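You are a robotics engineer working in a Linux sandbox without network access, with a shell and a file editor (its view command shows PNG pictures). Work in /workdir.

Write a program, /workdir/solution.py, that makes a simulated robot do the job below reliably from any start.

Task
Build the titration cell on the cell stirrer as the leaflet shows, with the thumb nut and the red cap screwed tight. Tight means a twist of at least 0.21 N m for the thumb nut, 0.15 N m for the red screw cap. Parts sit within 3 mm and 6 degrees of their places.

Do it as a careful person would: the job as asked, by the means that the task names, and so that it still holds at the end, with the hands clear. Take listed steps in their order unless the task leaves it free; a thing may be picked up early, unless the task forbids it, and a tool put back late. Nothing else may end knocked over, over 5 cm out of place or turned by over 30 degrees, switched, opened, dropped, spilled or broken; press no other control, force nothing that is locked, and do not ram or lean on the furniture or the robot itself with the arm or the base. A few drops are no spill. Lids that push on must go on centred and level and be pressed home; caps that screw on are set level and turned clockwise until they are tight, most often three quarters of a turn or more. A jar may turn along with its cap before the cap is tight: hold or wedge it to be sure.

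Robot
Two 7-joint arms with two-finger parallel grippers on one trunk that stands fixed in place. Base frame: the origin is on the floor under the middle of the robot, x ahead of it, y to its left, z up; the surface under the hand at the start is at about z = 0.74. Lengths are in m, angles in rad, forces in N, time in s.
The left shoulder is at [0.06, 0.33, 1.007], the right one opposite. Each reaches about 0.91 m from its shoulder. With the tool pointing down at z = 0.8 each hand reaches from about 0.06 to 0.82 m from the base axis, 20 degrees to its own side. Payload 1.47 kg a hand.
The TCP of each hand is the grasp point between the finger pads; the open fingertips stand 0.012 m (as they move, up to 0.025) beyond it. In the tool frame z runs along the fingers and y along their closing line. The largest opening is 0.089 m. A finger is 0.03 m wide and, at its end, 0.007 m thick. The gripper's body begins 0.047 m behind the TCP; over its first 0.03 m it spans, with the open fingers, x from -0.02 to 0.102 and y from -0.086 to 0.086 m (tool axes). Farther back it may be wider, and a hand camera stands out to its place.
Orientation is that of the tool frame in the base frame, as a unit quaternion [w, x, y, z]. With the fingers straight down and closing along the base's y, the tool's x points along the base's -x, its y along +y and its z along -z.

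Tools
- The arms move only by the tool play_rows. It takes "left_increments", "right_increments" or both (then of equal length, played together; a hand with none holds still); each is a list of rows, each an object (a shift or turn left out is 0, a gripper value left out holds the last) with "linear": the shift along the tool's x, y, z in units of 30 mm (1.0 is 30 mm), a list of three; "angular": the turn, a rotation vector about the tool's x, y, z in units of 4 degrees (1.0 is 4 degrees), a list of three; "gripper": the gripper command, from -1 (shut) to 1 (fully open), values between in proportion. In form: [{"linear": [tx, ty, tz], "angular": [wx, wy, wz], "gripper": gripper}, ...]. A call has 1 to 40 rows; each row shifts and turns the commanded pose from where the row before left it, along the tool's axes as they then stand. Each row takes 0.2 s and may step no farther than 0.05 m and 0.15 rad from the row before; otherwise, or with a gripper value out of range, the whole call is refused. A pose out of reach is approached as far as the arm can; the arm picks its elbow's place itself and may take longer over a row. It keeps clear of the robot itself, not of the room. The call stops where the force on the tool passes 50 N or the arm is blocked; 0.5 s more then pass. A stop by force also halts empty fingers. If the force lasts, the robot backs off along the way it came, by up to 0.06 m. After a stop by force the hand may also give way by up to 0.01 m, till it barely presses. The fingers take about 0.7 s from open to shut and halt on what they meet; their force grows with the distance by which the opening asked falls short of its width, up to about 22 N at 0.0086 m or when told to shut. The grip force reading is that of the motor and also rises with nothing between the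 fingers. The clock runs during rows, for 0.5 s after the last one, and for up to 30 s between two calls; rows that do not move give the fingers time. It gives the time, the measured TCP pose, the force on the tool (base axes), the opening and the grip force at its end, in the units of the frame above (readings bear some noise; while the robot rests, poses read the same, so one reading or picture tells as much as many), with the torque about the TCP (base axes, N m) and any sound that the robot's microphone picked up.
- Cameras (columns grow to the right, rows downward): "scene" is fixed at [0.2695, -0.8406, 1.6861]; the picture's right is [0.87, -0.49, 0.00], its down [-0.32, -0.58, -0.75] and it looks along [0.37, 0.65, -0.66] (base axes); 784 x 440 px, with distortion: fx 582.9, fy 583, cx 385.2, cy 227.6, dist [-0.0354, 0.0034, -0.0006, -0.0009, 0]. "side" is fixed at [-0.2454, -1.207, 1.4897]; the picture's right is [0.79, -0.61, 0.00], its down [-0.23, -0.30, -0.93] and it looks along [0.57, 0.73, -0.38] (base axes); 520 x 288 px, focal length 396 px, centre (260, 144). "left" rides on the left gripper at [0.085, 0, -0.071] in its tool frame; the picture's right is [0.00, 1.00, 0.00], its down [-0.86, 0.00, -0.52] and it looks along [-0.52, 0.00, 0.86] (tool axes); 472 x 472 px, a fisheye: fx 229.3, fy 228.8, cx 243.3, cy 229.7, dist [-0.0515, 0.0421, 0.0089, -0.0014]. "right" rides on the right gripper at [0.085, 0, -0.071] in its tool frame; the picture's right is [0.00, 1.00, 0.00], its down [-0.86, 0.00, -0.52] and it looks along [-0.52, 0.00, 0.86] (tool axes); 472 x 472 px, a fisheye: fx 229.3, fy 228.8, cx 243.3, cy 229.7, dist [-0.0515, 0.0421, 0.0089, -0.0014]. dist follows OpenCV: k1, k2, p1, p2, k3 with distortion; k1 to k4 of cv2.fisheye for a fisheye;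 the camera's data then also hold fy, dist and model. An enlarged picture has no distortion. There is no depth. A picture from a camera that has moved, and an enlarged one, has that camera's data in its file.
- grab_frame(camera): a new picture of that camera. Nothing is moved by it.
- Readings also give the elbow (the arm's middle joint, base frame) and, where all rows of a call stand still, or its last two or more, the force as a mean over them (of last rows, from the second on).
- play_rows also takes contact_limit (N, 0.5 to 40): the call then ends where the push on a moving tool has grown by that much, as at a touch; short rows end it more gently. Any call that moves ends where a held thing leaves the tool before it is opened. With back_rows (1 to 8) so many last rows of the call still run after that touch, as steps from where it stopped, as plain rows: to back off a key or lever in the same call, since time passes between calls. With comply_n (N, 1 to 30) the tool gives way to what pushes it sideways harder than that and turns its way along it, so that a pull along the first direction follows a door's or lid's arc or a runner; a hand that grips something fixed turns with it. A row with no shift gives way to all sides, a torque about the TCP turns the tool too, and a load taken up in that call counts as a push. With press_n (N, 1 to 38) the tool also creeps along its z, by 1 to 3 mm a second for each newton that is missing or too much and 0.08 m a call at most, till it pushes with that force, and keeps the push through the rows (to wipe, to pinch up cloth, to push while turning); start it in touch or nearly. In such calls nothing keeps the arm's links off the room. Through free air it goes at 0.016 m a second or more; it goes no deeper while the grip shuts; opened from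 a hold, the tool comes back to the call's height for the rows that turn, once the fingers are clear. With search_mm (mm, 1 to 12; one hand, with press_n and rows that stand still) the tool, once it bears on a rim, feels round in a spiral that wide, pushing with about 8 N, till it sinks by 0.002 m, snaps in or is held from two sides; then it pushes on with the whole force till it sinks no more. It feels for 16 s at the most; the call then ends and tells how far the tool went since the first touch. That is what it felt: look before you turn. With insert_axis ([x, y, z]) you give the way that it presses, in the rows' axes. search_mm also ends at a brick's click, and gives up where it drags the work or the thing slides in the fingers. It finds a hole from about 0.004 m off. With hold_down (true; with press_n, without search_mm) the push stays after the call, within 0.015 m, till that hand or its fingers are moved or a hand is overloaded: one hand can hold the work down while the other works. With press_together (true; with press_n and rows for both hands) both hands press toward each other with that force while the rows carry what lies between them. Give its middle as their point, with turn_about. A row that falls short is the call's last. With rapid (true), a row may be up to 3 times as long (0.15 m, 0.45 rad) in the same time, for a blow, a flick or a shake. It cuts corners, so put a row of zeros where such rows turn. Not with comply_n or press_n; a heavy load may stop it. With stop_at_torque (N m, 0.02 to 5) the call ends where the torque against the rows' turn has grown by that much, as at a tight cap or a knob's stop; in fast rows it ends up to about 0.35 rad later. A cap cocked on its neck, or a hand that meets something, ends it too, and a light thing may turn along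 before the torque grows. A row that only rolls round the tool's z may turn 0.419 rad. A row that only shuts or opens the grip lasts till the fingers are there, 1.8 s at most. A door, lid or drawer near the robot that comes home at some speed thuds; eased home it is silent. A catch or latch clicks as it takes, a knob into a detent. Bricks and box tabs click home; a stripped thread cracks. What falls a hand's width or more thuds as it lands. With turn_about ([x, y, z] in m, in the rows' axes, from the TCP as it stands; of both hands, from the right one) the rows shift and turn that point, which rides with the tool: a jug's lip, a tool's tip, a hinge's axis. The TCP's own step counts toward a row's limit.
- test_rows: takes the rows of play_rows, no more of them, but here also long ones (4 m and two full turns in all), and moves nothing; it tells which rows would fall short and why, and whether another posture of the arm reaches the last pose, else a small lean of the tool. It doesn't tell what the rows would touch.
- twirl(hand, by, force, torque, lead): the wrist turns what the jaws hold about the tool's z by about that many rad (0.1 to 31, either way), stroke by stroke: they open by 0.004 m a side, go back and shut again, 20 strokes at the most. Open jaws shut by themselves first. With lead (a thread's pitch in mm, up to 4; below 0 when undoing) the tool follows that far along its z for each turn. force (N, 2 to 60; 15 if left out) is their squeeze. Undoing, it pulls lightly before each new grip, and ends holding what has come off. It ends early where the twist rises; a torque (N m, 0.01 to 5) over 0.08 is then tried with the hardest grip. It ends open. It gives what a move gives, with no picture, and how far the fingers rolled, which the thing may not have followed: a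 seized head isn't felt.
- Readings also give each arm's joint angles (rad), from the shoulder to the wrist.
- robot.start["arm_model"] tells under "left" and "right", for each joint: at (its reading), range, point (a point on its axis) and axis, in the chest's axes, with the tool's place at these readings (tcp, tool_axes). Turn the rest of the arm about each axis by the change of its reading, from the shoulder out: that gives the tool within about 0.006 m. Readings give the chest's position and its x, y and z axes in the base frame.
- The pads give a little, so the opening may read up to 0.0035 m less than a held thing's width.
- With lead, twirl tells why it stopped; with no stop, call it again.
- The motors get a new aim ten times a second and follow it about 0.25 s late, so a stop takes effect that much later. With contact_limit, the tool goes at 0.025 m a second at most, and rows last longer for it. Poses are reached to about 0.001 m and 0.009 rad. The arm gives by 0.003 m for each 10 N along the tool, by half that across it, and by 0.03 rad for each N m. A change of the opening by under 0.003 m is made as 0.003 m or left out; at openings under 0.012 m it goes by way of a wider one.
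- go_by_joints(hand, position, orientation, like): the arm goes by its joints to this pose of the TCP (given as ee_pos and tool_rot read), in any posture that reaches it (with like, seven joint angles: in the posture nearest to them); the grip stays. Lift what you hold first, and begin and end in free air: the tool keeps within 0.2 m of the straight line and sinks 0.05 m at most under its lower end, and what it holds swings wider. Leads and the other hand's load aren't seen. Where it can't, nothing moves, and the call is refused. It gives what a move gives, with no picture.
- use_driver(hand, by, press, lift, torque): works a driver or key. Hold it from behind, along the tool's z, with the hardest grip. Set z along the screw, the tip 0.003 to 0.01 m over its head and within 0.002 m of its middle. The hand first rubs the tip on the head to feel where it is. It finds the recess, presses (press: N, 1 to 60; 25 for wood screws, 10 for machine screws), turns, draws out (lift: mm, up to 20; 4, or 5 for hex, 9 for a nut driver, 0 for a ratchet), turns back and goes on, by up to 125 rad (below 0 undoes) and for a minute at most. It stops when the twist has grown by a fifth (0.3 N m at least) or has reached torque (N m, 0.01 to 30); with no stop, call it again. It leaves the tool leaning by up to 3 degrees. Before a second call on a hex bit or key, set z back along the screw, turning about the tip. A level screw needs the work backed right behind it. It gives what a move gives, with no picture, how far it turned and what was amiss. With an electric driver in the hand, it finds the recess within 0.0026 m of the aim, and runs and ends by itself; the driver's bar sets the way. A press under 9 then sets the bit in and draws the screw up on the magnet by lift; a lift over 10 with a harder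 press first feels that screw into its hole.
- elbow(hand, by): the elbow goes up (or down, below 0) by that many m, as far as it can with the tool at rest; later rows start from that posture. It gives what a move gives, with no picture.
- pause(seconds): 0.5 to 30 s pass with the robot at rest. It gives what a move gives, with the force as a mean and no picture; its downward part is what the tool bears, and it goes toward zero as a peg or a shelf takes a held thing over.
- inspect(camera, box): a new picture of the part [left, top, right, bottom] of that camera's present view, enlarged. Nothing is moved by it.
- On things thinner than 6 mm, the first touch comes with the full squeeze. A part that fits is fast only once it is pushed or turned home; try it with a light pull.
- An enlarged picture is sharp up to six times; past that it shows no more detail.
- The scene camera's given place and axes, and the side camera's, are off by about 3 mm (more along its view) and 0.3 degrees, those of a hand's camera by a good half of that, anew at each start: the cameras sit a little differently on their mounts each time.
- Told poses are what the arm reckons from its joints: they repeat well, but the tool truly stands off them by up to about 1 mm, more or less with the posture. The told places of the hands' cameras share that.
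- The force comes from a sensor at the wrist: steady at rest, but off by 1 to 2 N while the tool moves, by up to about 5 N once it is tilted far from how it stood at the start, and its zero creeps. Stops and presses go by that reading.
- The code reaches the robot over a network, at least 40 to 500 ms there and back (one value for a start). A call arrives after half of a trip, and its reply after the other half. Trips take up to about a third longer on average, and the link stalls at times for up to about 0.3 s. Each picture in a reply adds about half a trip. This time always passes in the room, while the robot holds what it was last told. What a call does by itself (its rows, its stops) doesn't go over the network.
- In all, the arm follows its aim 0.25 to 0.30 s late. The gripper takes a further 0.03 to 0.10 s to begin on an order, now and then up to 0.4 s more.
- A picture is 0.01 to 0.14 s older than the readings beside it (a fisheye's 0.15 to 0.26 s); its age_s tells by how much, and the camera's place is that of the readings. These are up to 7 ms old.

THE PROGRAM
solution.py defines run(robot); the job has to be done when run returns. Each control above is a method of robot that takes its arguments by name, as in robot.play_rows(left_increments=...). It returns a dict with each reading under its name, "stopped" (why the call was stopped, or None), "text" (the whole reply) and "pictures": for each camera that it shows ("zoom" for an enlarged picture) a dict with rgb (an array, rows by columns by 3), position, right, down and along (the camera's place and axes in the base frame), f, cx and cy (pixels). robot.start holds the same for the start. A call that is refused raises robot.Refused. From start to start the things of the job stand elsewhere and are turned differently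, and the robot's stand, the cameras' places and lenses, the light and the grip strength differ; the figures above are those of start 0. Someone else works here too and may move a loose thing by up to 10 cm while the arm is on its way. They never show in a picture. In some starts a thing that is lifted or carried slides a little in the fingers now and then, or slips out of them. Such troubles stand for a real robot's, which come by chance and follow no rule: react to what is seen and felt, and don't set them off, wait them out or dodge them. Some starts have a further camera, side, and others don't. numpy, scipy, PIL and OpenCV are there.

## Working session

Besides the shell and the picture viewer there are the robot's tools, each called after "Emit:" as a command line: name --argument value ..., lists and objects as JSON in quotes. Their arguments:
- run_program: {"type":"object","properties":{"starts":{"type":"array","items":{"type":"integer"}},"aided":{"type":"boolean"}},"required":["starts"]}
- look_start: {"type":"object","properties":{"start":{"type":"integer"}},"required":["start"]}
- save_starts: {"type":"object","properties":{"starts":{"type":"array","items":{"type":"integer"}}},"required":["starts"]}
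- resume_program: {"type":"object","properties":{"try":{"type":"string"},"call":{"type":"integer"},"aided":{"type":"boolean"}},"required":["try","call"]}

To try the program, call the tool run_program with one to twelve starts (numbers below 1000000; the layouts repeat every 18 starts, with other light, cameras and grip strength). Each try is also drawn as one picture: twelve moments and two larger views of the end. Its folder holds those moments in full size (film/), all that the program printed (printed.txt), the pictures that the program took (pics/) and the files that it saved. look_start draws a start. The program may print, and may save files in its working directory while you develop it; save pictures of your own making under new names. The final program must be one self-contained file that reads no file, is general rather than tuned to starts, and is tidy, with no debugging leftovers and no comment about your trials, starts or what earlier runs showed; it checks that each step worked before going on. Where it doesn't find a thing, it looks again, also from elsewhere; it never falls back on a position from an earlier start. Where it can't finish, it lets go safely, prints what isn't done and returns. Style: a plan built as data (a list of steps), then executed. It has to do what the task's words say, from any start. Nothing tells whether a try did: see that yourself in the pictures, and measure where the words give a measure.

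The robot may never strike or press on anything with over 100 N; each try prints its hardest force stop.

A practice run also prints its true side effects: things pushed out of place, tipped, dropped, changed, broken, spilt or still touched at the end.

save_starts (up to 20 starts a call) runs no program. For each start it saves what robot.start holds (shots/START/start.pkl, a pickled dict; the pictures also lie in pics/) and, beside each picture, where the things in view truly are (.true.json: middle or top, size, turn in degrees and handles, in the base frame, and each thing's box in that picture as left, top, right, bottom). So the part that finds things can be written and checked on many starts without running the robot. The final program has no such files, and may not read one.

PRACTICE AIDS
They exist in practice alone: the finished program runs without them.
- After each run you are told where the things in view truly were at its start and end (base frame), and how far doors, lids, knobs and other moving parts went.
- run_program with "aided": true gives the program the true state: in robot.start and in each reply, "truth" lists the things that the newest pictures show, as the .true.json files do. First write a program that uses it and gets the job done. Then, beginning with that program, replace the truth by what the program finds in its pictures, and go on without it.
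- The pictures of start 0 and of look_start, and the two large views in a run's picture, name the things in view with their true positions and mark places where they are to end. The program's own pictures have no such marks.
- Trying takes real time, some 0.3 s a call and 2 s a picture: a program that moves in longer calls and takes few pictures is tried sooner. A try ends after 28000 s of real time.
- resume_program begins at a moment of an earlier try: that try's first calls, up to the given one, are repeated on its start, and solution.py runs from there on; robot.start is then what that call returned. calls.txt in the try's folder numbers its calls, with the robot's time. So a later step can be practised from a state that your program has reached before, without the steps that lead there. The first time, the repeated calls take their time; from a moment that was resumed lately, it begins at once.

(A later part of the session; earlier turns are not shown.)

```bash
cd /workdir && cat src/d_hand.py src/e_room.py
```

```text
# ---------------------------------------------------------------- hands and arms

CAMERA = np.array([85.0, 0.0, -71.0]) * MM
MOUNT = pose_of(CAMERA, (0, np.radians(-31.12), 0)) @ spin(np.pi / 2)      # its axes: right, down and along
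FULL_OPENING = 0.089
ELBOW_LIMIT = 0.356     # farther to the left, the elbow may meet the wall


def fingertip(opening):
    """How far the fingertips stand beyond the TCP."""
    return np.sqrt(0.055 ** 2 - (opening / 2 - 0.0095) ** 2) - 0.030


def finger_boxes(opening):
    """Plates, spines, knuckles and linkages of both fingers, as pairs of corners in the tool frame."""
    boxes = [[(-16, 0, -40), (16, 7, 0)], [(-8.3, 7, -40), (8.3, 13.5, -8)], [(-14, 2, -58), (14, 17, -39)]]
    boxes += [[(-14, 10 + 7 * k, -80), (14, 17 + 7 * k, -44 - 6.5 * k)] for k in (1, 2, 3, 4)]
    boxes = MM * np.array(boxes) + (0, opening / 2, fingertip(opening))
    return np.sort(np.concatenate([boxes, boxes * (1, -1, 1)]), axis=1)


PALM, *BACK_OF_HAND = MM * np.array([[(-22, -51, -150), (38, 51, -47)], [(-58, -19, -125), (-33, 19, -82)],
                                     [(75, -16, -104), (115, 16, -66)], [(-50, -50, -290), (50, 50, -150)]])


def hand_points(opening, spacing):
    """Points on those faces of the hand and the wrist that may look down, sparser toward the back."""
    faces = []
    for low, high in (*finger_boxes(opening), PALM, *BACK_OF_HAND):
        step = spacing * max(1.0, (PALM[1, 2] - high[2]) / 0.03 + 1) * np.array([1, 1, 1.6])
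        faces += [lattice((*low[:2], high[2]), high, step), lattice(low, (low[0], *high[1:]), step),
                  lattice((high[0], *low[1:]), high, 2 * step)]
    return np.concatenate(faces)


def camera_equations(tools, point):
    """Least squares for a camera's error, given looks at one point from several tool poses.

    Gives the normal matrix, and how the error would shift the point's apparent place from the mean, in each look.
    """
    rays, axes = (point - carry(tools, CAMERA[None])), np.swapaxes(tools[:, :3, :3], 1, 2)
    moves = np.concatenate([axes, np.cross(axes, rays)], 1)
    shifts = np.swapaxes(moves[..., 2:] * rays[..., :2] / rays[..., 2:] - moves[..., :2], 1, 2)
    shifts = (shifts - shifts.mean(0)).reshape(-1, 6)
    return shifts.T @ shifts + np.diag((0.2 * MM / np.repeat([2 * MM, 0.003], 3)) ** 2), shifts


class Kinematics:
    """Joint angles and poses of one arm. Postures are solved with the elbow upright, in the arm's own plane."""

    def __init__(self, model, chest):
        self.told = np.array(model["at"])
        self.points = np.array(model["point"]) + chest
        self.axes = np.array(model["axis"]) / norm(model["axis"], axis=1, keepdims=True)
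        self.tool = pose_of(np.add(model["tcp"], chest), Rotation.from_matrix(model["tool_axes"]).inv().as_rotvec())

    def forward(self, angles):
        """For rows of angles: the tool's poses, and a point on each joint's axis with that axis."""
        pose, points, axes = np.tile(np.eye(4), (len(angles), 1, 1)), [], []
        for point, axis, change in zip(self.points, self.axes, (angles - self.told).T):
            points.append(carry(pose, point[None])[:, 0])
            axes.append(pose[:, :3, :3] @ axis)
            pose = pose @ pose_of(point, np.outer(change, axis)) @ pose_of(-point)
        return pose @ self.tool, np.stack(points, 1), np.stack(axes, 1)

    def solve(self, poses):
        """Angles for poses, and how much each posture strains the arm (infinite if it is out of reach)."""
        shape, poses = poses.shape[:-2], poses.reshape(-1, 4, 4)
        wrist = poses[:, :3, 3] - 0.247 * poses[:, :3, 2] - self.points[0]
        angles = np.tile([0.0, 0.2, 0.0, 1.6, 0.0, 1.2, 0.0], (len(poses), 1))
        angles[:, 0] = np.arctan2(wrist[:, 1], wrist[:, 0]) * self.axes[0, 2]
        tool, _, axes = self.forward(angles)
        wanted = inverse(tool) @ poses
        angles[:, 6] = np.arctan2(wanted[:, 1, 0], wanted[:, 0, 0]) * (axes[:, 6] * tool[:, :3, 2]).sum(1)
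        for _ in range(14):
            tool, points, axes = self.forward(angles)
            error = np.c_[poses[:, :3, 3] - tool[:, :3, 3], 0.25 * rotvec_of(poses @ inverse(tool))]
            moves = np.concatenate([np.cross(axes, tool[:, None, :3, 3] - points), 0.25 * axes], 2)
            moves[:, 2] = 0
            damped = np.swapaxes(moves, 1, 2) @ moves + 1e-4 * np.eye(6)
            step = (moves @ np.linalg.solve(damped, error[..., None]))[..., 0]
            angles += step * 0.4 / np.abs(step).max(1, keepdims=True).clip(0.4)
        elbow, bend, roll = angles[:, 3], angles[:, 5], np.abs(angles[:, 6])
        # how near the arm is to each of its limits: 1 at the limit, 0 where it is at ease
        near = np.max([(0.8 - elbow) / 0.25, (elbow - 2.6) / 0.3, (0.4 - bend) / 0.25, (roll - 2.2) / 0.5,
                       (points[:, 3, 1] - ELBOW_LIMIT) / 0.012 + 1], 0).clip(0)
        strain = 3 * (1.1 - elbow).clip(0) + 0.1 * roll + 8 * near ** 2
        strain[(near > 1) | (norm(error, axis=1) > MM)] = np.inf
        return angles.reshape(shape + (7,)), strain.reshape(shape)


@dataclass
class Load:
    """A part in a hand. A place is what it stands on (None for the table) and its pose on that."""
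    name: str
    in_hand: np.ndarray     # its pose in the tool frame
    origin: tuple           # the place that it was taken from
    target: tuple = None    # the place that it is bound for

    @property
    def kind(self):
        return KINDS[self.name]


class Arm:
    """The moves, the touch and the sight of one arm."""

    def __init__(self, robot, side, readings):
        self.robot, self.side, self.readings = robot, side, readings
        self.kinematics = Kinematics(robot.start["arm_model"][side], robot.start["chest position"])
        self.outward = 1 if side == "left" else -1
        self.home = pose_of((0.22, 0.33 * self.outward, 1.15)) @ attitude(0.0, 0.26)
        self.hub = pose_of((0.45, 0.28 * self.outward, 1.12)) @ attitude(0.0, 0.26)
        self.mount = MOUNT                          # the camera's pose in the tool frame
        self.white = None                           # the table's colour, as this camera shows it
        self.load = None                            # the part that it holds
        self.aim = self.pose                        # the commanded pose

    def read(self, what):
        return np.array(self.readings[f"{self.side}_{what}"])

    @property
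    def pose(self):
        return pose_of(self.read("ee_pos"), Rotation.from_quat(np.roll(self.read("tool_rot"), -1)).as_rotvec())

    @property
    def holds(self):
        return self.load is not None and self.read("width") / MM > self.load.kind.grip.width - 5

    def call(self, control, may_stop=False, **arguments):
        try:
            reply = getattr(self.robot, control)(**arguments)
        except self.robot.Refused as refusal:
            raise Refusal(f"the {self.side} arm refused a move: {refusal}") from refusal
        self.readings.update(reply)
        if reply["stopped"]:
            self.aim = self.pose
        if self.load and not self.holds:
            raise Trouble(f"the {self.load.name} slipped out of the fingers")
        if reply["stopped"] and not may_stop:
            raise Trouble(f"the {self.side} arm was stopped: {reply['stopped']}")
        return reply

    def play(self, rows, **options):
        """Plays rows; tells whether one of the options ended them early."""
        may_stop = bool(options.keys() - {"turn_about"})
        for first in range(0, len(rows), 40):
            arguments = {f"{self.side}_increments": rows[first:first + 40], **options}
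            if self.call("play_rows", may_stop, **arguments)["stopped"]:
                return True
        return False

    def follow(self, poses, **options):
        """Moves the tool through poses, one row for each."""
        steps, self.aim = inverse(np.r_[[self.aim], poses[:-1]]) @ poses, poses[-1]
        rows = [{"linear": (step[:3, 3] / 0.03).tolist(), "angular": (rotvec_of(step) / np.radians(4)).tolist()}
                for step in steps]
        return self.play(rows, **options)

    def glide(self, goal, stride=0.015, **options):
        """Moves the tool along a straight line."""
        shift, turn = (goal - self.aim)[:3, 3], rotvec_of(goal @ inverse(self.aim))
        count = int(max(norm(shift) / stride, norm(turn) / 0.12)) + 1
        return self.follow(nudged(self.aim, np.outer(np.arange(1, count + 1) / count, np.r_[shift, turn])), **options)

    def sink_to(self, height, force=5.0):
        """Lowers the TCP gently to a height or to a touch; gives how far short of the height it is."""
        far = lift(height - self.aim[2, 3]) @ self.aim
        if self.aim[2, 3] - height < 0.03 or not self.glide(lift(0.018) @ far, 0.005, contact_limit=force):
            self.glide(far, 0.003, contact_limit=force)
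        return self.pose[2, 3] - height

    def feel(self):
        """Feels round for the hole under the held part and lets the part sink into it."""
        self.play([{}] * 8, press_n=8, search_mm=4, insert_axis=(-self.aim[2, :3]).tolist())
        self.aim = self.pose

    def press_along(self, shift, force):
        """Presses down on what the held part touches and moves sideways meanwhile."""
        count = int(norm(shift) / MM) + 1
        rows = [{}] * 5 + [{"linear": (shift @ self.aim[:3, :3] / count / 0.03).tolist()}] * count + [{}] * 2
        self.play(rows, press_n=force, insert_axis=(-self.aim[2, :3]).tolist())
        self.aim = self.pose

    def ease(self, idle):
        """Rises until the tool no longer presses; `idle` is what it bears in free air."""
        for _ in range(5):
            push = self.read("wrist_force")[2] - idle
            if push > 1.2:
                self.glide(lift(0.45 * MM * push) @ self.aim)
        self.aim = self.pose

    def turn(self, pivot, angle, **options):
        """Turns the tool clockwise about the vertical through a point of the tool frame."""
        count = int(abs(angle) / 0.135) + 1
        row = {"angular": (-self.aim[2, :3] * angle / count / np.radians(4)).tolist()}
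        stopped = self.play([row] * count, turn_about=pivot.tolist(), **options)
        self.aim = self.pose
        return stopped

    def twist(self, pivot):
        """The torque that the tool feels about the vertical through a point of the tool frame."""
        return (self.read("wrist_torque") - np.cross(self.pose[:3, :3] @ pivot, self.read("wrist_force")))[2]

    def swing(self, pose, angles):
        quaternion = np.roll(Rotation.from_matrix(pose[:3, :3]).as_quat(), 1)
        self.call("go_by_joints", hand=self.side, position=pose[:3, 3].tolist(), orientation=quaternion.tolist(),
                  like=angles.tolist())
        self.aim = pose

    def open_to(self, opening):
        self.play([{"gripper": float(np.clip(2 * opening / FULL_OPENING - 1, -1, 1))}])

    def rest(self):
        self.call("pause", seconds=0.5)

    def screens(self, with_load=True):
        """Outlines of what the hand and its load hide from the camera."""
        boxes = [*finger_boxes(self.read("width")), PALM]
        hulls = [lattice(box.min(0) - MM, box.max(0) + MM) for box in boxes]
        if self.load and with_load:
            hulls += [carry(self.load.in_hand, solid.hull()) for solid in self.load.kind.body]
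        return [carry(self.pose, hull) for hull in hulls]

    def look(self, points, margin, screens=()):
        """An enlarged picture that takes in the points and a margin round them."""
        lens, camera = self.robot.start["pictures"][self.side], self.pose @ self.mount
        right, down, along = carry(inverse(camera), points).T
        aside = np.hypot(right, down) + 1e-9
        pixels = np.c_[right, down] * (lens["f"] * np.arctan2(aside, along) / aside)[:, None] + (lens["cx"], lens["cy"])
        half = np.clip(np.ptp(pixels, axis=0).max() / 2 + lens["f"] * margin / np.hypot(aside, along).mean(), 40, 140)
        middle = np.clip((pixels.min(0) + pixels.max(0)) / 2, half, len(lens["rgb"]) - half)
        corner, size = (middle - half).astype(int), int(2 * half)
        picture = self.call("inspect", camera=self.side, box=np.r_[corner, corner + size].tolist())["pictures"]["zoom"]
        return View(picture, camera, screens, self.white)


# ---------------------------------------------------------------- the room: where things are, and ways round them

LEANS = np.radians(np.arange(0, 41, 5))
HEADINGS = np.radians(np.arange(0, 360, 10))
OFFSETS = np.array([-9.0, -4.5, 0.0, 4.5, 9.0])     # of a part's axis from the middle of the pads, mm
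TALLEST = TABLE + 0.11                              # no loose part reaches higher
TO_TAKE, TO_LEAVE = 10 * MM, 5 * MM                 # how much wider than a part the fingers open
AWKWARD = 9.0                                       # the cost of a transfer from which a layover may be better
BETWEEN_THE_ARMS = (0.5, 0.0, TABLE)
NEIGHBOUR = Kind((Solid(5, 0, 30, at=(0, -300), half=(400, 290)), Solid(5, 0, 270, at=(250, -350), half=(150, 290))))
RESTING_HAND = Kind((Solid(100, 0, 900),))


def grasps_of(grip):
    """Tool poses in a part's frame, by lean, offset and heading, and how poor a hold each gives."""
    sine = np.sin(LEANS)[:, None]
    crossing = grip.floor + (OFFSETS + 16) * sine       # the height at which the pads' end crosses the part's axis
    overlap = np.minimum(grip.top - crossing, (15 - OFFSETS) / (sine + 1e-6))
    anchors = pose_of(np.r_[grip.at, 0] * MM) @ lift(crossing * MM)
    tools = pose_of(-np.outer(OFFSETS * MM, [1, 0, 0]) - fingertip(grip.width * MM) * UP)
    poses = anchors[:, :, None] @ attitude(HEADINGS[None, None], LEANS[:, None, None]) @ tools[None, :, None]
    cost = 1.7 * LEANS[:, None] + np.abs(OFFSETS + 12 * sine) / 15 + 0.3 * (6 - overlap).clip(0)
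    # a part held off its middle would tip between the fingers unless they close along that line
    tipping = 0.04 * np.abs(np.c_[np.cos(HEADINGS), np.sin(HEADINGS)] @ grip.at)
    return poses, np.where(overlap < 3, np.inf, cost)[..., None] + tipping


def lying_grasps(name):
    """Tool poses in a part's frame that suit it when it lies, by lean, offset and roll round its axis; their cost."""
    grip, lying = KINDS[name].grip, KINDS[f"toppled {name}"]
    headings, leans = np.radians(list(itertools.product((0, 180), (*range(-35, 36, 10), 55, 60, 65)))).T
    heights = lying.grip.floor + 16 * np.abs(np.sin(leans))     # at which the pads' lowest corner clears the table
    ends = pose_of(MM * np.stack(np.broadcast_arrays(np.arange(-15, 16, 3), 0, heights[:, None]), -1))
    tip = fingertip(grip.width * MM)
    poses = inverse(lying.frame) @ ends @ attitude(headings, leans)[:, None] @ lift(-tip)
    band = carry(inverse(poses), np.outer(np.linspace(grip.floor, grip.top, 20), MM * UP))
    covered = ((np.abs(band[..., 0]) < 15 * MM) & (band[..., 2] < tip)).mean(2, keepdims=True)
    return spin(HEADINGS) @ poses[:, :, None], np.where(covered < 0.35, np.inf, 3 - 2 * covered)


def headroom(name, pose):
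    """How far over its grasp the hand waits for a last look at a part."""
    kind = KINDS[name]
    return max(carry(pose, kind.points)[:, 2].max(), TALLEST) - (pose @ lift(kind.grip.floor * MM))[2, 3]


class Room:
    """What is known of the things on the table, and the planning that goes by it."""

    def __init__(self, arms):
        self.arms = arms
        self.where = {}     # poses of the things that are not in a hand
        self.on = {}        # what a thing stands in or on, if not the table

    def frame(self, name):
        """A thing's pose; the base frame for None, which stands for the table."""
        return self.where[name] if name else np.eye(4)

    def pose_at(self, place):
        support, seat = place
        return self.frame(support) @ seat

    def stance(self, name):
        """The name under which a part is noted as it rests; None if it is lost or in a hand."""
        return next((stance for stance in stances(name) if stance in self.where), None)

    def resting_pose(self, name):
        return self.where[self.stance(name)] @ KINDS[self.stance(name)].frame

    def put(self, name, place):
        stance = name if stands(self.pose_at(place)) else f"toppled {name}"
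        self.where[stance] = self.pose_at(place) @ inverse(KINDS[stance].frame)
        if place[0]:
            self.on[name] = place[0]

    def remove(self, name):
        """Forgets where a thing is; gives what it stood on."""
        self.where.pop(self.stance(name), None)
        return self.on.pop(name, None)

    def move(self, name, pose):
        """Notes a thing's new pose, and those of the things that stand on it."""
        for other in [other for other, base in self.on.items() if base == name]:
            self.move(other, pose @ inverse(self.where[name]) @ self.where[other])
        self.where[name] = pose

    def stack_under(self, name):
        """A thing and what it stands on, down to the one that stands on the table."""
        return [name] + (self.stack_under(self.on[name]) if name in self.on else [])

    def found(self, name, pose):
        """Notes a thing's new pose, and shifts along all that stands with it."""
        lowest = self.stack_under(name)[-1]
        self.move(lowest, pose @ inverse(self.where[name]) @ self.where[lowest])

    def outlines(self):
        return [carry(pose, solid.hull()) for name, pose in self.where.items() for solid in KINDS[name].body]

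    def free_spot(self, near):
        """A pose on the table, well away from all things and not far from a point."""
        spots = lattice((0.38, -0.3, TABLE), (0.68, 0.3, TABLE), 0.02)
        room = np.min([norm((spots - pose[:3, 3])[:, :2], axis=1) - KINDS[name].extent
                       for name, pose in self.where.items() if name != "leaflet"], 0)
        return pose_of(spots[np.argmax(room.clip(max=0.1) - 0.15 * norm(spots - near, axis=1))])

    def screens(self, name):
        """Outlines of what may stand between a camera and the upper edges of a thing."""
        level = carry(self.where[name], KINDS[name].rim)[:, 2].min()
        hulls = [carry(pose, solid.hull()) for other, pose in self.where.items() if other not in (name, "leaflet")
                 for solid in KINDS[other].body if np.isinf(solid.wall)]
        return [np.maximum(hull, (-np.inf, -np.inf, level)) for hull in hulls if hull[:, 2].max() > level + 2 * MM]

    def clearance(self, arm, poses, points, without=None, at_work=False):
        """For each tool pose, the smallest gap between points of the tool frame and anything else."""
        points = carry(poses.astype(np.float32), points.astype(np.float32))
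        x, y, z = points.reshape(-1, 3).T
        gaps = np.minimum(np.minimum(FRONT_WALL - x, LEFT_WALL - y), np.minimum((z - TABLE) * UPWARD ** at_work, FAR))
        things = [(KINDS[name], pose) for name, pose in self.where.items() if name not in stances(without)]
        things += [(RESTING_HAND, pose_of((*other.home[:2, 3], TABLE))) for other in self.arms if other is not arm]
        for kind, pose in things + [(NEIGHBOUR, pose_of((0.6, -0.42, TABLE)))]:
            gaps = np.minimum(gaps, kind.gap(pose, points.reshape(-1, 3), at_work))
        return gaps.reshape(points.shape[:-1]).min(-1)

    def moving_points(self, arm):
        points = hand_points(arm.read("width"), 0.009)
        return np.r_[points, carry(arm.load.in_hand, arm.load.kind.points)] if arm.load else points

    def above(self, arm, pose):
        """The lowest pose straight over this one at which the hand and its load are in free air."""
        poses = lift(np.arange(0.01, 0.2, 0.005)) @ pose
        gaps = self.clearance(arm, poses, self.moving_points(arm)).clip(max=0.018)
        return poses[np.argmax(gaps - 0.001 * (arm.kinematics.solve(poses)[1] - 2).clip(0))]

    def over(self, arm, name):
        """The hand's pose brought over a thing, and turned about the vertical no more than the arm needs."""
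        turns = HEADINGS - np.pi
        poses = spin(turns) @ arm.aim
        poses[:, :3, 3] = self.where[name][:3, 3] + KINDS[name].height * UP
        strain = arm.kinematics.solve(lift(0.1) @ poses)[1].clip(max=20)
        return self.above(arm, poses[np.argmin(strain + 3 * np.abs(turns))])

    def route(self, arm, goal, refused):
        """Poses and postures through which the arm gets to a pose by its joints, clear of everything."""
        def raised(pose):
            inward = (arm.kinematics.points[0] - pose[:3, 3]) * (1, 1, 0)
            return [pose_of(height * (UP + slant * inward / norm(inward))) @ pose
                    for height in (0.03, 0.06, 0.1, 0.15, 0.2) for slant in (0.0, 0.5)]

        stops = np.array([arm.pose, *raised(arm.pose), arm.hub, *raised(goal), goal])
        angles, strain = arm.kinematics.solve(stops)
        strain[[any(np.allclose(stop, pose) for pose in refused) for stop in stops]] = np.inf
        if np.isinf(strain[-1]):
            raise Trouble(f"the {arm.side} arm does not reach its goal")
        angles[0], points = arm.read("joint angles"), self.moving_points(arm)
        elbow_limit = max(ELBOW_LIMIT, arm.read("elbow")[1] + 3 * MM)
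        at_start, at_goal = self.clearance(arm, stops[[0, -1]], points)
        needed = min(0.014, 0.8 * at_start, 0.8 * max(at_goal, 0))

        @cache
        def is_free(first, second):
            tools, joints, _ = arm.kinematics.forward(np.linspace(angles[first], angles[second], 30))
            tools[:, :3, 3] += np.linspace(*(stops[[first, second], :3, 3] - tools[[0, -1], :3, 3]), 30)
            return joints[:, 3, 1].max() < elbow_limit and self.clearance(arm, tools, points).min() > needed

        usable = np.flatnonzero(np.isfinite(strain))
        choices = [[[]] + [[stop] for stop in usable if low <= stop < high]
                   for low, high in itertools.pairwise((1, 11, 12, 22))]
        routes = [[0, *sum(via, []), 22] for via in itertools.product(*choices)]
        routes.sort(key=lambda route: (norm(np.diff(stops[route, :3, 3], axis=0), axis=1) + 0.03).sum())
        for route in routes:
            if all(is_free(*leg) for leg in itertools.pairwise(route)):
                return list(zip(stops[route[1:]], angles[route[1:]]))
        raise Trouble(f"the {arm.side} arm has no free way to its goal")

    def hidden(self, arm, poses, name):
        """For each tool pose, the share of a thing's edges that the fingers, the load or other things hide."""
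        targets = carry(self.where[name], KINDS[name].rim)
        eyes = carry(poses, CAMERA[None])
        sights = eyes[:, :, None] + (targets - eyes)[:, :, None] * np.linspace(0.1, 0.96, 36)[:, None]
        sights = sights.reshape(len(poses), -1, 3)
        hidden = np.min([KINDS[other].gap(at, sights.reshape(-1, 3), at_work=True) for other, at in self.where.items()
                         if other != name], 0) < 0
        local = carry(inverse(poses), sights).reshape(-1, 3)
        for low, high in finger_boxes(arm.read("width")):
            hidden |= ((local > low - MM) & (local < high + MM)).all(1)
        if arm.load:
            local = carry(inverse(arm.load.in_hand), local)
            hidden |= (arm.load.kind.gap(np.eye(4), local, at_work=False) < 2 * MM) & (local[:, 2] > 0)
        return hidden.reshape(len(poses), len(targets), -1).any(2).mean(1)

    def vantage(self, arm, pose, name):
        """A pose near this one from which the camera sees a thing past the load and the other things."""
        heading = spin(np.arctan2(pose[1, 0], pose[0, 0]))
        shifts = carry(heading, lattice((-0.12, -0.09, 0.0), (0.0, 0.09, 0.12), 0.0301))
        poses = pose_of(shifts) @ pose
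        toward = carry(inverse(poses) @ self.where[name], KINDS[name].rim).mean(1) - CAMERA
        askew = np.arccos(toward @ MOUNT[:3, 2] / norm(toward, axis=1) * 0.999)
        cost = 4 * self.hidden(arm, poses, name) + 6 * norm(shifts, axis=1) + askew ** 2
        cost += 0.3 * arm.kinematics.solve(poses)[1]
        cost[self.clearance(arm, poses, self.moving_points(arm)) < 0.015] = np.inf
        return poses[cost.argmin()] if np.isfinite(cost.min()) else pose

    def plan_calibration(self, arm):
        """A thing, and tool poses over it from which looks at it tell the most about the camera's error."""
        options = []
        for name in set(self.where) - {"rack", "leaflet", "glass", "black electrode", "drying tube"}:
            point, chosen = carry(self.where[name], KINDS[name].rim).mean(0), []
            level = max(self.where[name][2, 3] + KINDS[name].height, TALLEST) + 0.05
            for back in (0.0, CAMERA[0]):
                poses = pose_of((*point[:2], level)) @ attitude(HEADINGS, 0.0) @ pose_of((-back, 0, 0))
                angles, strain = arm.kinematics.solve(poses)
                usable = np.flatnonzero((strain < 1.5) & (self.hidden(arm, poses, name) < 0.15)
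                                        & (self.clearance(arm, poses, self.moving_points(arm)) > 0.015))
                usable = usable[np.argsort(angles[usable, 6] * (-1 if back else 1))]
                chosen += [poses[index] for index in usable[::max(1, (len(usable) - 1) // 2)]]
            if len(chosen) > 3:
                options.append((-np.linalg.slogdet(camera_equations(np.array(chosen), point)[0])[1], name, chosen))
        return cheapest(options, f"the {arm.side} camera has nothing to be set by")

    def effort(self, arm, name, tools, spare, rise):
        """The cost of working on a part at tool poses (by lean, offset and heading) and of rising from there."""
        plain = tools[:, tools.shape[1] // 2, None]
        strain = arm.kinematics.solve(np.array([plain, lift(rise + 0.03) @ plain]))[1].max(0)
        cost = np.where(tools[..., 2, 2] < 0, strain, np.inf)
        points = hand_points(min(FULL_OPENING, KINDS[name].grip.width * MM + spare), 0.0045)
        gaps = self.clearance(arm, tools[np.isfinite(cost)], points, without=name, at_work=True)
        cost[np.isfinite(cost)] += np.where(gaps > 0.3 * MM, 4 * MM / gaps.clip(0.3 * MM), np.inf)
        return cost

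    def transfers(self, name, source, seat, depth):
        """For each arm, the cost of moving a part from one pose to another, and the tool's pose in the part's frame."""
        def tools_at(pose):
            return pose @ (grasps if stands(pose) else grasps[:, :, :1])

        grasps, hold = grasps_of(KINDS[name].grip) if stands(source) and stands(seat) else lying_grasps(name)
        for arm in self.arms:
            taking = hold + self.effort(arm, name, tools_at(source), TO_TAKE, headroom(name, source))
            leaving = self.effort(arm, name, tools_at(seat), TO_LEAVE, depth)
            total = taking + (leaving.min(2, keepdims=True) if KINDS[name].round else leaving)
            yield total.min(), arm, grasps[np.unravel_index(total.argmin(), total.shape)]

    def plan_transfer(self, name, seat, depth):
        options = self.transfers(name, self.resting_pose(name), seat, depth)
        return cheapest(options, f"no grasp takes the {name} to its place")

    def rests(self, name, near):
        """Poses on a free spot of the table, not far from a point, in which a part would stay put."""
        kinds = [KINDS[stance] for stance in stances(name) if KINDS[stance].steady]
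        poses = np.concatenate([self.free_spot(near) @ spin(HEADINGS[:1 if kind.round else None:3]) @ kind.frame
                                for kind in kinds])
        return poses[self.clearance(self.arms[0], lift(0.012) @ poses, KINDS[name].points, without=name) > 0.01]

    def plan_layover(self, name, seat, depth):
        """A pose on the table by way of which a part gets to a seat better than directly, if there is one."""
        def cost(*ends):
            return min(cost for cost, *_ in self.transfers(name, *ends))

        source = self.resting_pose(name)
        options = [(cost(source, seat, depth), None)]
        if options[0][0] > AWKWARD:
            options += [(cost(source, rest, 0.0) + cost(rest, seat, depth) + AWKWARD / 2, rest)
                        for near in ((source + seat)[:3, 3] / 2, BETWEEN_THE_ARMS) for rest in self.rests(name, near)]
        return cheapest(options, f"no grasp takes the {name} to its place")[0]

    def plan_seating(self, arm, seat, depth, drag):
        """The held part's pose in the hand, turned as suits a seat; in a drag the fingers should close along it."""
        load = arm.load
        in_hand = load.in_hand @ spin(HEADINGS[:None if load.kind.round else 1])
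        tools = lift(2.5 * MM) @ seat @ inverse(in_hand)
        cost = self.effort(arm, load.name, tools[None, None], TO_LEAVE, depth)[0, 0]
        cost += 6 * norm(np.cross(tools[:, :3, 1], drag), axis=1) ** 2
        return cheapest(zip(cost, in_hand), f"the {load.name} cannot be brought to its place")[0]

    def plan_strokes(self, name, tight):
        """The arm, its tool's pose in a screw part's frame at the start of a stroke, and the stroke's angle."""
        grasps, hold = grasps_of(KINDS[name].grip)
        options = []
        for arm in self.arms:
            worst = cost = hold + self.effort(arm, name, tight @ grasps, TO_TAKE, 0.01)
            for count in range(1, 14):
                worst = np.maximum(worst, np.roll(cost, count, 2))
                best = np.unravel_index(worst.argmin(), worst.shape)
                options.append((worst[best] + 12 / count, arm, grasps[best], count * HEADINGS[1]))
        return cheapest(options, f"no grasp turns the {name}")


def cheapest(options, complaint):
    cost, *choice = min(options, key=lambda option: option[0], default=[np.inf])
    if np.isinf(cost):
        raise Trouble(complaint)
    return choice
```

```bash
cd /workdir && cat src/f_job.py
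```

```text
# ---------------------------------------------------------------- skills

SURVEY_SPOTS = {"left": np.array([(0.70, 0.28), (0.46, 0.28), (0.62, 0.06)]),
                "right": np.array([(0.70, -0.20), (0.46, -0.26), (0.46, 0.0)])}
SURVEY_SHIFTS = ((0.0, 0.0), (0.04, -0.05), (-0.04, 0.03))
SEEN, LIKELY, SURE = 0.33, 0.45, 0.6    # likenesses: of a thing in its place, and of one that a search has found
CLOSE_SCALES = MM * np.array([3.0, 1.5, 0.7])
TRIAL_SPOTS = [spin(2.4 * count)[:3, 0] * np.sqrt(count) * 0.8 * MM for count in range(20)]     # a sunflower spiral


def apart(name, first, second):
    """How far two poses of a thing are apart, at those of its edges where that is the most."""
    return norm(carry(first - second, KINDS[name].rim), axis=1).max()


def depth_in(place):
    """How deep a part stands in the place where it is kept."""
    support, seat = place
    return RACK_TOP - seat[2, 3] if support == "rack" else 0.0


class Job:
    """The skills of which the steps are made."""

    def __init__(self, robot):
        readings = dict(robot.start)
        self.arms = [Arm(robot, side, readings) for side in ("left", "right")]
        self.room = Room(self.arms)
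        self.where = self.room.where

    def go(self, arm, goal):
        """Moves an arm to a pose by its joints; by other stops on the way, if the robot refuses one."""
        refused = []
        while not np.allclose(goal, arm.aim):
            try:
                for pose, angles in self.room.route(arm, goal, refused):
                    arm.swing(pose, angles)
            except Refusal:
                refused.append(pose)

    def rise(self, arm):
        arm.glide(self.room.above(arm, arm.aim), 0.008)

    def park(self, arm):
        if norm(arm.pose[:3, 3] - arm.home[:3, 3]) > 0.02:
            self.go(arm, arm.home)

    def arm_near(self, name):
        return min(self.arms, key=lambda arm: norm((arm.pose - self.where[name])[:3, 3]))

    def make_way_for(self, arm):
        for other in self.arms:
            if other is not arm:
                self.park(other)

    # -------- finding things

    def overlook(self, arm, spot, screens=()):
        """A wide picture from high over a spot of the table, or from as near to that as the arm gets."""
        shoulder = arm.kinematics.points[0, :2]
        heading = np.arctan2(*(spot - shoulder)[::-1])
        shifts, turns = lattice((-0.15, -0.12), (0.15, 0.12), 0.0301), np.array([0.0, -0.5, 0.5])
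        poses = (pose_of(np.c_[spot + shifts, np.full(len(shifts), 1.16)])[:, None] @ attitude(heading + turns, 0.26)
                 @ pose_of(-CAMERA))
        cost = arm.kinematics.solve(poses)[1] + 12 * norm(shifts, axis=1)[:, None] + 0.4 * np.abs(turns)
        self.go(arm, poses[np.unravel_index(cost.argmin(), cost.shape)])
        arm.rest()
        return arm.look(np.array([[*spot, TABLE]]), 0.22, [*arm.screens(), *screens])

    def survey(self, shift, screens=()):
        """Pictures of the whole bench."""
        views = []
        for arm in self.arms:
            arm.open_to(FULL_OPENING)
            for spot in SURVEY_SPOTS[arm.side] + shift:
                views.append(self.overlook(arm, spot, screens))
                arm.white = views[-1].white
            self.park(arm)
        return views

    def find_kit(self):
        for shift in SURVEY_SHIFTS:
            views = self.survey(shift)
            for name in set(LOOSE) - set(self.where):
                stance = lift(TABLE) @ (LEAFLET_STANCE if name == "leaflet" else np.eye(4))
                pose, score = search(views, KINDS[name], stance, BENCH)
                if score > LIKELY:
                    self.where[name] = pose
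            if set(LOOSE) <= set(self.where):
                break
        else:
            raise Trouble(f"not to be seen: {', '.join(sorted(set(LOOSE) - set(self.where)))}")

        def filled(rack):
            return {name: pose_of(carry(rack, MM * np.array([slot]))[0]) for name, slot in RACKED.items()}

        self.where.update(max(map(filled, self.where["rack"] @ HALF_TURNS), key=lambda parts: sum(
            likeness(views, KINDS[name].edges, pose[None], 4 * MM)[0] for name, pose in parts.items())))
        self.room.on.update(dict.fromkeys(RACKED, "rack"))

    def search_again(self, view, name, reach):
        """The best pose in a picture for a thing that has been moved, with its likeness."""
        old = self.where[name]
        area = np.clip(old[:2, 3] + [[-reach], [reach]], *BENCH)
        pose, score = search([view], KINDS[name], lift(old[2, 3]), area)
        if KINDS[name].round:
            pose[:3, :3] = old[:3, :3]
        elif name == "rack":
            pose = max(pose @ HALF_TURNS, key=lambda turned: turned[:3, 0] @ old[:3, 0])
        return pose, score

    def review(self, arm, spot):
        """Looks down on a spot and notes what has been moved round it; tells whether all was in its place."""
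        view, unmoved = self.overlook(arm, spot), True
        for name, old in list(self.where.items()):
            kind = KINDS[name]
            if name in self.room.on or name == "leaflet" or norm(old[:2, 3] - spot) > 0.2:
                continue
            if likeness([view], kind.edges, old[None], max(4, kind.grain) * MM)[0] < 0.3:
                pose, score = self.search_again(view, name, 0.12)
                if score > SURE:
                    self.room.found(name, pose)
                    unmoved = False
        return unmoved

    def seek(self, arm, name):
        """Looks for a thing that is no longer where it was: round that place, then all over the bench."""
        stack = self.room.stack_under(name)
        name = next((other for other in stack if not KINDS[other].round), stack[-1])
        finds = []
        for spot in (self.where[name][:2, 3], *SURVEY_SPOTS[arm.side]):
            finds.append(self.search_again(self.overlook(arm, spot), name, np.inf))
            if finds[-1][1] > SURE:
                break
        pose, score = max(finds, key=lambda find: find[1])
        if score > LIKELY:
            self.room.found(name, pose)

    def retrieve(self, name):
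        """Searches the bench for a part that is lost."""
        finds = []
        self.make_way_for(self.arms[0])
        for shift in SURVEY_SHIFTS:
            finds.append(search_fallen(self.survey(shift, self.room.outlines()), name, TABLE, BENCH))
            if finds[-1][0] > SURE:
                break
        score, stance, pose = max(finds, key=lambda find: find[0])
        if score < LIKELY:
            raise Trouble(f"the {name} is not to be found")
        self.where[stance] = pose

    def measure(self, arm, name):
        """Takes a close look at a thing where it should be; gives its pose, or None if it is not there."""
        kind = KINDS[name]
        arm.rest()
        view = arm.look(carry(self.where[name], kind.rim), 0.015, arm.screens() + self.room.screens(name))
        nearby = pose_of(MM * lattice((-9, -9, 0), (9, 9, 0), 3)) @ self.where[name]
        pose = nearby[likeness([view], kind.edges, nearby, 3 * MM).argmax()]
        pose, _ = refine([view], kind.edges, pose, ways_on_table(kind), CLOSE_SCALES)
        seen = likeness([view], kind.edges, pose[None], 2 * MM)[0] > SEEN
        return pose if seen and norm((pose - self.where[name])[:3, 3]) < 12 * MM else None

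    def check_hold(self, arm):
        """Looks whether the held part has swivelled in the fingers, and if so notes how it now sits."""
        kind, held = arm.load.kind, arm.pose @ arm.load.in_hand
        lever = held[:3, :3] @ np.r_[kind.grip.at, 0] * MM
        ways = np.array([[*UP, 0, 0, 0], np.r_[np.cross(lever, UP), UP] / kind.extent])
        arm.rest()
        view = arm.look(carry(held, kind.points), 0.012, arm.screens(with_load=False))
        pose, score = refine([view], kind.edges, held, ways, CLOSE_SCALES)
        if score > SEEN / 2 and norm(rotvec_of(pose @ inverse(held))) > 0.02:
            arm.load.in_hand = inverse(arm.pose) @ pose

    def confirm(self, arm, name, pose):
        """Notes a thing's place as seen from a tool pose; tells whether it was about where it was thought to be."""
        self.go(arm, pose)
        seen = self.measure(arm, name)
        if seen is None:
            self.go(arm, self.room.vantage(arm, lift(0.05) @ pose, name))
            seen = self.measure(arm, name)
        if seen is None:
            self.seek(arm, name)
            return False
        shift = apart(name, seen, self.where[name])
        self.room.found(name, seen)
        return shift < 8 * MM

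    def sight(self, arm, name, near):
        """Finds a thing's exact place from a vantage near the pose that `near` gives."""
        for _ in range(3):
            if self.confirm(arm, name, self.room.vantage(arm, near(), name)):
                return
        raise Trouble(f"the {name} does not stay where it is seen")

    def is_seated(self, arm, name, tolerance):
        """Looks, if need be from several heights, whether a part is where it was left."""
        for height in (0.0, 0.05, 0.05):
            self.go(arm, self.room.vantage(arm, lift(height) @ arm.aim, name))
            pose = self.measure(arm, name)
            if pose is not None and apart(name, pose, self.where[name]) < tolerance:
                return True
        return False

    def look_into(self, arm, name):
        """Looks from above at a part that lies in a vessel; notes its pose and gives its stance."""
        vessel = self.room.on[name]
        self.make_way_for(arm)
        self.sight(arm, vessel, lambda: self.room.vantage(arm, self.room.over(arm, vessel), name))
        self.go(arm, self.room.vantage(arm, arm.aim, name))
        arm.rest()
        view = arm.look(carry(self.where[name], KINDS[name].rim), 0.02, arm.screens() + self.room.screens(name))
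        area = self.where[vessel][:2, 3] + [[-0.012], [0.012]]
        score, stance, pose = search_fallen([view], name, self.where[name][2, 3], area)
        if score < LIKELY:
            raise Trouble(f"the {name} is not seen in the {vessel}")
        self.where[name] = refine([view], KINDS[stance].edges, pose, ways_on_table(KINDS[stance]), CLOSE_SCALES)[0]
        return stance

    # -------- handling things

    def close_on(self, arm, name, grasp):
        """Lowers the open fingers round a part and grips it; gives the part's pose in the tool frame."""
        grip, goal = KINDS[name].grip, self.where[name] @ grasp
        arm.glide(lift(arm.aim[2, 3] - goal[2, 3]) @ goal)
        if arm.sink_to(goal[2, 3], 6.0) > 3 * MM:
            raise Trouble(f"a finger met something beside the {name}")
        arm.open_to(0.0)
        if not -4 < arm.read("width") / MM - grip.width < 1.5:
            raise Trouble(f"the fingers did not close on the {name}")
        in_hand = inverse(arm.pose) @ self.where[name]
        in_hand[1, 3] -= carry(in_hand, MM * np.r_[grip.at, grip.top][None])[0, 1]
        return in_hand

    def grip(self, name, target, depth):
        """Closes a hand on a part, with a grasp that takes it to a place; gives that arm."""
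        stance = self.room.stance(name)
        for count in range(5):
            arm, grasp = self.room.plan_transfer(name, self.room.pose_at(target), depth)
            self.make_way_for(arm)
            if count == 0 and not self.review(arm, self.where[stance][:2, 3]):
                continue
            arm.open_to(KINDS[name].grip.width * MM + TO_TAKE)
            source, frame = self.room.resting_pose(name), KINDS[stance].frame
            hover = self.room.above(arm, lift(headroom(name, source)) @ source @ grasp)
            if self.confirm(arm, stance, hover):
                self.go(arm, hover)
                in_hand = self.close_on(arm, stance, frame @ grasp) @ frame
                support = self.room.remove(name)
                arm.load = Load(name, in_hand, (support, inverse(self.room.frame(support)) @ arm.pose @ in_hand))
                return arm
        self.room.remove(name)
        raise Trouble(f"the {name} is not to be seen")

    def take(self, name, target, depth):
        """Picks a part up for a place, by way of a free spot if no one grasp suits both; gives the arm."""
        if not self.room.stance(name):
            self.retrieve(name)
        layover = self.room.plan_layover(name, self.room.pose_at(target), depth)
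        if layover is not None:
            self.put_down(self.grip(name, (None, layover), 0.0), (None, layover))
        arm = self.grip(name, target, depth)
        self.rise(arm)
        return arm

    def aim_at(self, arm, place, depth, drag=(0.0, 0.0, 0.0)):
        """Sights a place and the held part; gives the tool's pose that brings the part there."""
        def goal():
            return self.room.pose_at(place) @ inverse(arm.load.in_hand)

        def hover():
            arm.load.in_hand = self.room.plan_seating(arm, self.room.pose_at(place), depth, drag)
            return self.room.above(arm, lift(depth) @ goal())

        if place[0]:
            self.sight(arm, place[0], hover)
        else:
            self.go(arm, hover())
        if not arm.load.kind.round:
            self.check_hold(arm)
        return goal()

    def find_entry(self, arm, goal, depth):
        """Tries spots round the goal by light touches until the held part enters; gives the goal there."""
        for spot in TRIAL_SPOTS:
            entry = pose_of(spot) @ lift(depth) @ goal
            arm.glide(lift(arm.aim[2, 3] - entry[2, 3]) @ entry)
            if not arm.glide(lift(-10 * MM) @ entry, 0.0013, contact_limit=2.5):
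                return lift(-depth) @ entry
            arm.glide(lift(max(4 * MM, entry[2, 3] + 2 * MM - arm.aim[2, 3])) @ arm.aim)
        raise Trouble(f"the {arm.load.name} does not enter its place")

    def lower(self, arm, goal, depth):
        """Lowers the held part until it bears, into a hole if `depth` is given; tells whether it is home.

        A part that goes deep finds its entry by touches, as rubbing would tilt it in the fingers. One that has slid
        in the fingers is home while the tool is a little short of its goal, or past it.
        """
        def sink():
            return arm.sink_to(goal[2, 3] - 8 * MM) - 8 * MM

        self.go(arm, self.room.above(arm, lift(depth) @ goal))
        idle, deep = arm.read("wrist_force")[2], depth > 0.02
        if deep:
            goal = self.find_entry(arm, goal, depth)
        short = sink()
        if depth and not deep and short > 1.5 * MM:
            arm.feel()
            short = sink()
        arm.ease(idle)
        return -5 * MM < short < np.clip((depth or np.inf) - 3 * MM, 1.5 * MM, 6 * MM)

    def let_go(self, arm, place):
        """Leaves the held part at a place: opens the fingers a little and draws them straight up."""
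        load, arm.load = arm.load, None
        self.room.put(load.name, place)
        arm.open_to(load.kind.grip.width * MM + TO_LEAVE)
        self.rise(arm)

    def put_down(self, arm, place):
        """Leaves the held part on the table or in the rack."""
        for _ in range(2):
            self.rise(arm)
            if self.lower(arm, self.aim_at(arm, place, depth_in(place)), depth_in(place)) or not place[0]:
                return self.let_go(arm, place)
        raise Trouble(f"the {arm.load.name} does not go back into the {place[0]}")

    # -------- getting over troubles

    def put_back(self, arm):
        """Leaves the held part where it was taken from or, failing that, on a free spot of the table."""
        load = arm.load
        try:
            self.put_down(arm, load.origin)
        except Trouble:
            if not arm.holds:
                raise
            self.put_down(arm, (None, self.room.free_spot(arm.pose[:3, 3])))
            self.room.remove(load.name)

    def trace(self, arm):
        """Looks whether a part that has slipped out of the fingers has fallen straight to its origin or its target."""
        load, last = arm.load, arm.pose @ arm.load.in_hand
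        distance, place = min(((norm((self.room.pose_at(place) - last)[:2, 3]), place)
                               for place in (load.origin, load.target) if place), key=lambda pair: pair[0])
        self.let_go(arm, place)
        if distance > 0.03 or not self.is_seated(arm, self.room.stance(load.name), np.inf):
            self.room.remove(load.name)

    def recover(self):
        """Leaves both hands empty and in free air."""
        for arm in self.arms:
            arm.aim = arm.pose
            if arm.holds:
                self.put_back(arm)
            elif arm.load:
                self.trace(arm)
            elif arm.pose[2, 3] < 1.05:
                arm.open_to(arm.read("width") + TO_LEAVE * (arm.read("finger_force") > 3))
                self.rise(arm)
```

```bash
cd /workdir && cat src/g_steps.py
```

```text
# ---------------------------------------------------------------- the steps

class Survey:
    """Finds the things of the kit."""

    def __str__(self):
        return "find the kit"

    def __call__(self, job):
        job.find_kit()


@dataclass(frozen=True)
class Calibrate:
    """Finds how a camera sits on its hand, from looks at one thing while the hand turns and shifts over it."""
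    side: str

    def __str__(self):
        return f"set the {self.side} camera"

    def __call__(self, job):
        arm = next(arm for arm in job.arms if arm.side == self.side)
        job.make_way_for(arm)
        name, poses = job.room.plan_calibration(arm)
        tools, points = [], []
        for pose in poses:
            job.go(arm, pose)
            seen = job.measure(arm, name)
            if seen is None:
                job.seek(arm, name)
                raise Trouble(f"the {name} does not stay where it is seen")
            tools.append(arm.pose)
            points.append(carry(seen, KINDS[name].rim).mean(0))
            job.room.found(name, pose_of(np.mean(points, 0) - points[-1]) @ seen)
        normal, shifts = camera_equations(np.array(tools), np.mean(points, 0))
        scatter = (points - np.mean(points, 0))[:, :2].ravel()
        error = np.linalg.solve(normal, shifts.T @ scatter)
        if np.abs(shifts @ error - scatter).max() > 0.8 * MM:
            raise Trouble(f"the looks at the {name} do not agree")
        arm.mount = nudged(arm.mount, error[None])[0]


@dataclass(frozen=True)
class Fit:
    """Takes a part and sets it into or onto its base."""
    part: str
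    base: str
    seat: tuple             # where its foot comes to rest, in the base's frame
    depth: float            # how far it goes in

    def __str__(self):
        return f"fit the {self.part}"

    @property
    def place(self):
        return self.base, pose_of(MM * np.array(self.seat))

    def fetch(self, job, fall=0.0):
        """Takes the part and sights its base; gives the arm, and its tool's goal."""
        release = self.base, lift(fall) @ self.place[1]
        arm = job.take(self.part, release, self.depth * MM)
        arm.load.target = self.place
        return arm, job.aim_at(arm, release, self.depth * MM)

    def __call__(self, job):
        arm, goal = self.fetch(job)
        if not job.lower(arm, goal, self.depth * MM):
            raise Trouble(f"the {self.part} does not go in")
        job.let_go(arm, self.place)
        if not job.is_seated(arm, self.part, 4 * MM):
            raise Trouble(f"the {self.part} is not seen in its place")


@dataclass(frozen=True)
class Drop(Fit):
    """Takes a part as deep into its base as the fingers go, and lets go of it there."""
    fall: float

    def __call__(self, job):
        if job.room.on.get(self.part) != self.base:
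            arm, goal = self.fetch(job, self.fall * MM)
            job.go(arm, job.room.above(arm, lift(self.depth * MM) @ goal))
            arm.sink_to(goal[2, 3], 4.0)
            job.let_go(arm, self.place)
        job.look_into(job.arm_near(self.base), self.part)


@dataclass(frozen=True)
class Centre:
    """Brings a part to lie flat in the middle of its vessel, with the tip of a rod pressed on it."""
    part: str
    rod: str
    tolerance: float

    def __str__(self):
        return f"centre the {self.part}"

    @staticmethod
    def steady(way, closing):
        """The way, turned if need be toward the fingers' closing line: a drag across it would tilt the rod."""
        closing = closing * np.copysign(1, closing @ way)
        return carry(spin(np.clip(np.arcsin(np.cross(closing, way)[2]), -0.5, 0.5)), closing[None])[0]

    def __call__(self, job):
        vessel, arm = job.room.on[self.part], job.arm_near(self.part)
        slack, way = 2.5 * MM, np.zeros(3)      # how far the rod goes before the part follows, and its last way
        for tolerance in MM * np.linspace(self.tolerance, 1.6 * self.tolerance, 12):
            stance = job.look_into(arm, self.part)
            top = job.where[self.part] @ lift(KINDS[stance].height)
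            offset, axis, flat = (top - job.where[vessel])[:3, 3] * (1, 1, 0), top[:3, 0], stance == self.part
            if flat and norm(offset) < tolerance:
                return job.recover()
            # a part on its edge is tipped over, toward the middle
            shift = -offset if flat else axis * (offset @ axis - np.copysign(14 * MM, offset @ axis)) - offset
            place = vessel, inverse(job.where[vessel]) @ top
            depth = KINDS[vessel].height - place[1][2, 3]
            if not arm.load:
                arm = job.take(self.rod, place, depth)
            goal = job.aim_at(arm, place, depth, shift / norm(shift))
            if flat:
                slack = np.clip(slack - 0.7 * offset @ way, MM, 6 * MM)
                way = self.steady(shift / norm(shift), goal[:3, 1])
                shift = way * (shift @ way + slack)
            if job.lower(arm, goal, 0.0):
                arm.press_along(shift, 5.0)
            elif flat:
                raise Trouble(f"the {self.rod} does not meet the {self.part}")
            job.rise(arm)
        raise Trouble(f"the {self.part} does not come to lie in the middle")


@dataclass(frozen=True)
class Screw:
    """Turns a part that rests on its thread clockwise, stroke by stroke, until it is tight."""
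    part: str
    pitch: float
    seat: float             # about the height of its foot in its base's frame, when it is tight
    torque: float           # what counts as tight

    def __str__(self):
        return f"screw the {self.part} tight"

    def tighten(self, arm, pivot, idle, stroke):
        """Turns on in small steps while the part resists; tells whether it got tight, with some to spare."""
        for count in range(int(min(stroke, 0.8) / 0.05)):
            arm.turn(pivot, 0.05)
            twist = arm.twist(pivot) - idle
            if twist > self.torque + 0.08:
                return True
            if count > 4 and twist < 0.06:
                break
        return False

    def __call__(self, job):
        name, where, opening = self.part, job.where, KINDS[self.part].grip.width * MM + TO_TAKE
        lowest = where[job.room.on[name]][2, 3] + self.seat * MM
        travel = where[name][2, 3] - lowest
        arm, grasp, stroke = job.room.plan_strokes(name, lift(-travel) @ where[name])
        job.make_way_for(arm)
        arm.open_to(opening)
        job.sight(arm, name, lambda: job.room.above(arm, lift(0.03) @ where[name] @ grasp))
        job.go(arm, job.room.above(arm, lift(0.015) @ where[name] @ grasp))
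        job.close_on(arm, name, grasp)
        pivot, turned = inverse(grasp)[:3, 3] + 8 * MM * grasp[2, :3], 0.0

        def regrip(angle):
            """Takes a new hold at the start of the stroke; gives the twist that the empty hand reads there."""
            start = where[name] @ grasp
            arm.open_to(opening)
            arm.turn(pivot, -angle)
            arm.swing(start, arm.kinematics.solve(start)[0])
            idle = arm.twist(pivot)
            arm.open_to(0.0)
            if arm.read("width") / MM < KINDS[name].grip.width - 4:
                raise Trouble(f"the fingers did not close on the {name}")
            return idle

        while turned < 2 * np.pi * (travel / MM / self.pitch + 2):
            before = arm.pose
            snug = arm.turn(pivot, stroke, comply_n=1.5, stop_at_torque=0.12)
            motion = arm.pose @ inverse(before)
            angle = -rotvec_of(motion)[2]
            turned += angle
            if angle > 0.45:
                axis = np.linalg.solve(np.eye(2) - spin(-angle)[:2, :2], (arm.pose - spin(-angle) @ before)[:2, 3])
                job.room.found(name, pose_of((*(axis - where[name][:2, 3]) * angle / 4, 0)) @ where[name])
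            where[name] = lift(-min(angle * self.pitch * MM / (2 * np.pi), where[name][2, 3] - lowest)) @ where[name]
            idle = regrip(angle)
            if snug or angle < stroke - 0.2:
                before = arm.pose
                if self.tighten(arm, pivot, idle, stroke):
                    if where[name][2, 3] - lowest > 4 * MM:
                        raise Trouble(f"the {name} binds before it is down")
                    arm.open_to(opening - TO_TAKE + TO_LEAVE)
                    return job.rise(arm)
                regrip(-rotvec_of(arm.pose @ inverse(before))[2])
        raise Trouble(f"the {name} does not get tight")


class Withdraw:
    """Leaves the hands empty and clear of the work."""

    def __str__(self):
        return "take the hands away"

    def __call__(self, job):
        job.recover()
        for arm in job.arms:
            job.park(arm)


PLAN = [
    Survey(),
    Calibrate("left"),
    Calibrate("right"),
    Fit("glass", "stirrer", (0, 0, 42), 16),
    Drop("disc", "glass", (0, 0, 4), 48, fall=49),
    Centre("disc", "gas tube", 1.5),
    Fit("lid", "stirrer", (0, 0, 135), 38),
    Fit("thumb nut", "lid", (*POST, 43), 3),
    Screw("thumb nut", 1.25, 35.3, 0.21),
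    Fit("septum", "lid", (*NECK, 34), 7),
    Fit("red cap", "lid", (*NECK, 38), 11),
    Screw("red cap", 3.0, 31.0, 0.15),
    Fit("right sleeve", "lid", (*RIGHT_PORT, 7), 12),
    Fit("left sleeve", "lid", (*LEFT_PORT, 7), 12),
    Fit("wide sleeve", "lid", (*WIDE_PORT, 7), 12),
    Fit("black electrode", "left sleeve", (0, 0, -43), 64),
    Fit("gas tube", "right sleeve", (0, 0, -43), 64),
    Fit("generator", "wide sleeve", (0, 0, -43), 64),
    Fit("drying tube", "generator", (0, 0, 78), 12),
    Withdraw(),
]
TRIES = 4
DISPENSABLE = (Calibrate, Centre)       # the steps after one of these can be done without it


def attempt(job, step):
    """Does a step, starting it afresh after each trouble; tells whether it got done."""
    troubles = []
    for _ in range(TRIES):
        try:
            if troubles:
                job.recover()
            step(job)
            return True
        except Trouble as trouble:
            troubles.append(trouble)
    print(f"Could not {step}: {troubles[-1]}.")
    return False


def run(robot):
    job = Job(robot)
    for index, step in enumerate(PLAN):
        if not attempt(job, step):
            attempt(job, Withdraw())
            if not isinstance(step, DISPENSABLE):
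                print(f"Not done: {'; '.join(map(str, PLAN[index:]))}.")
                return
```

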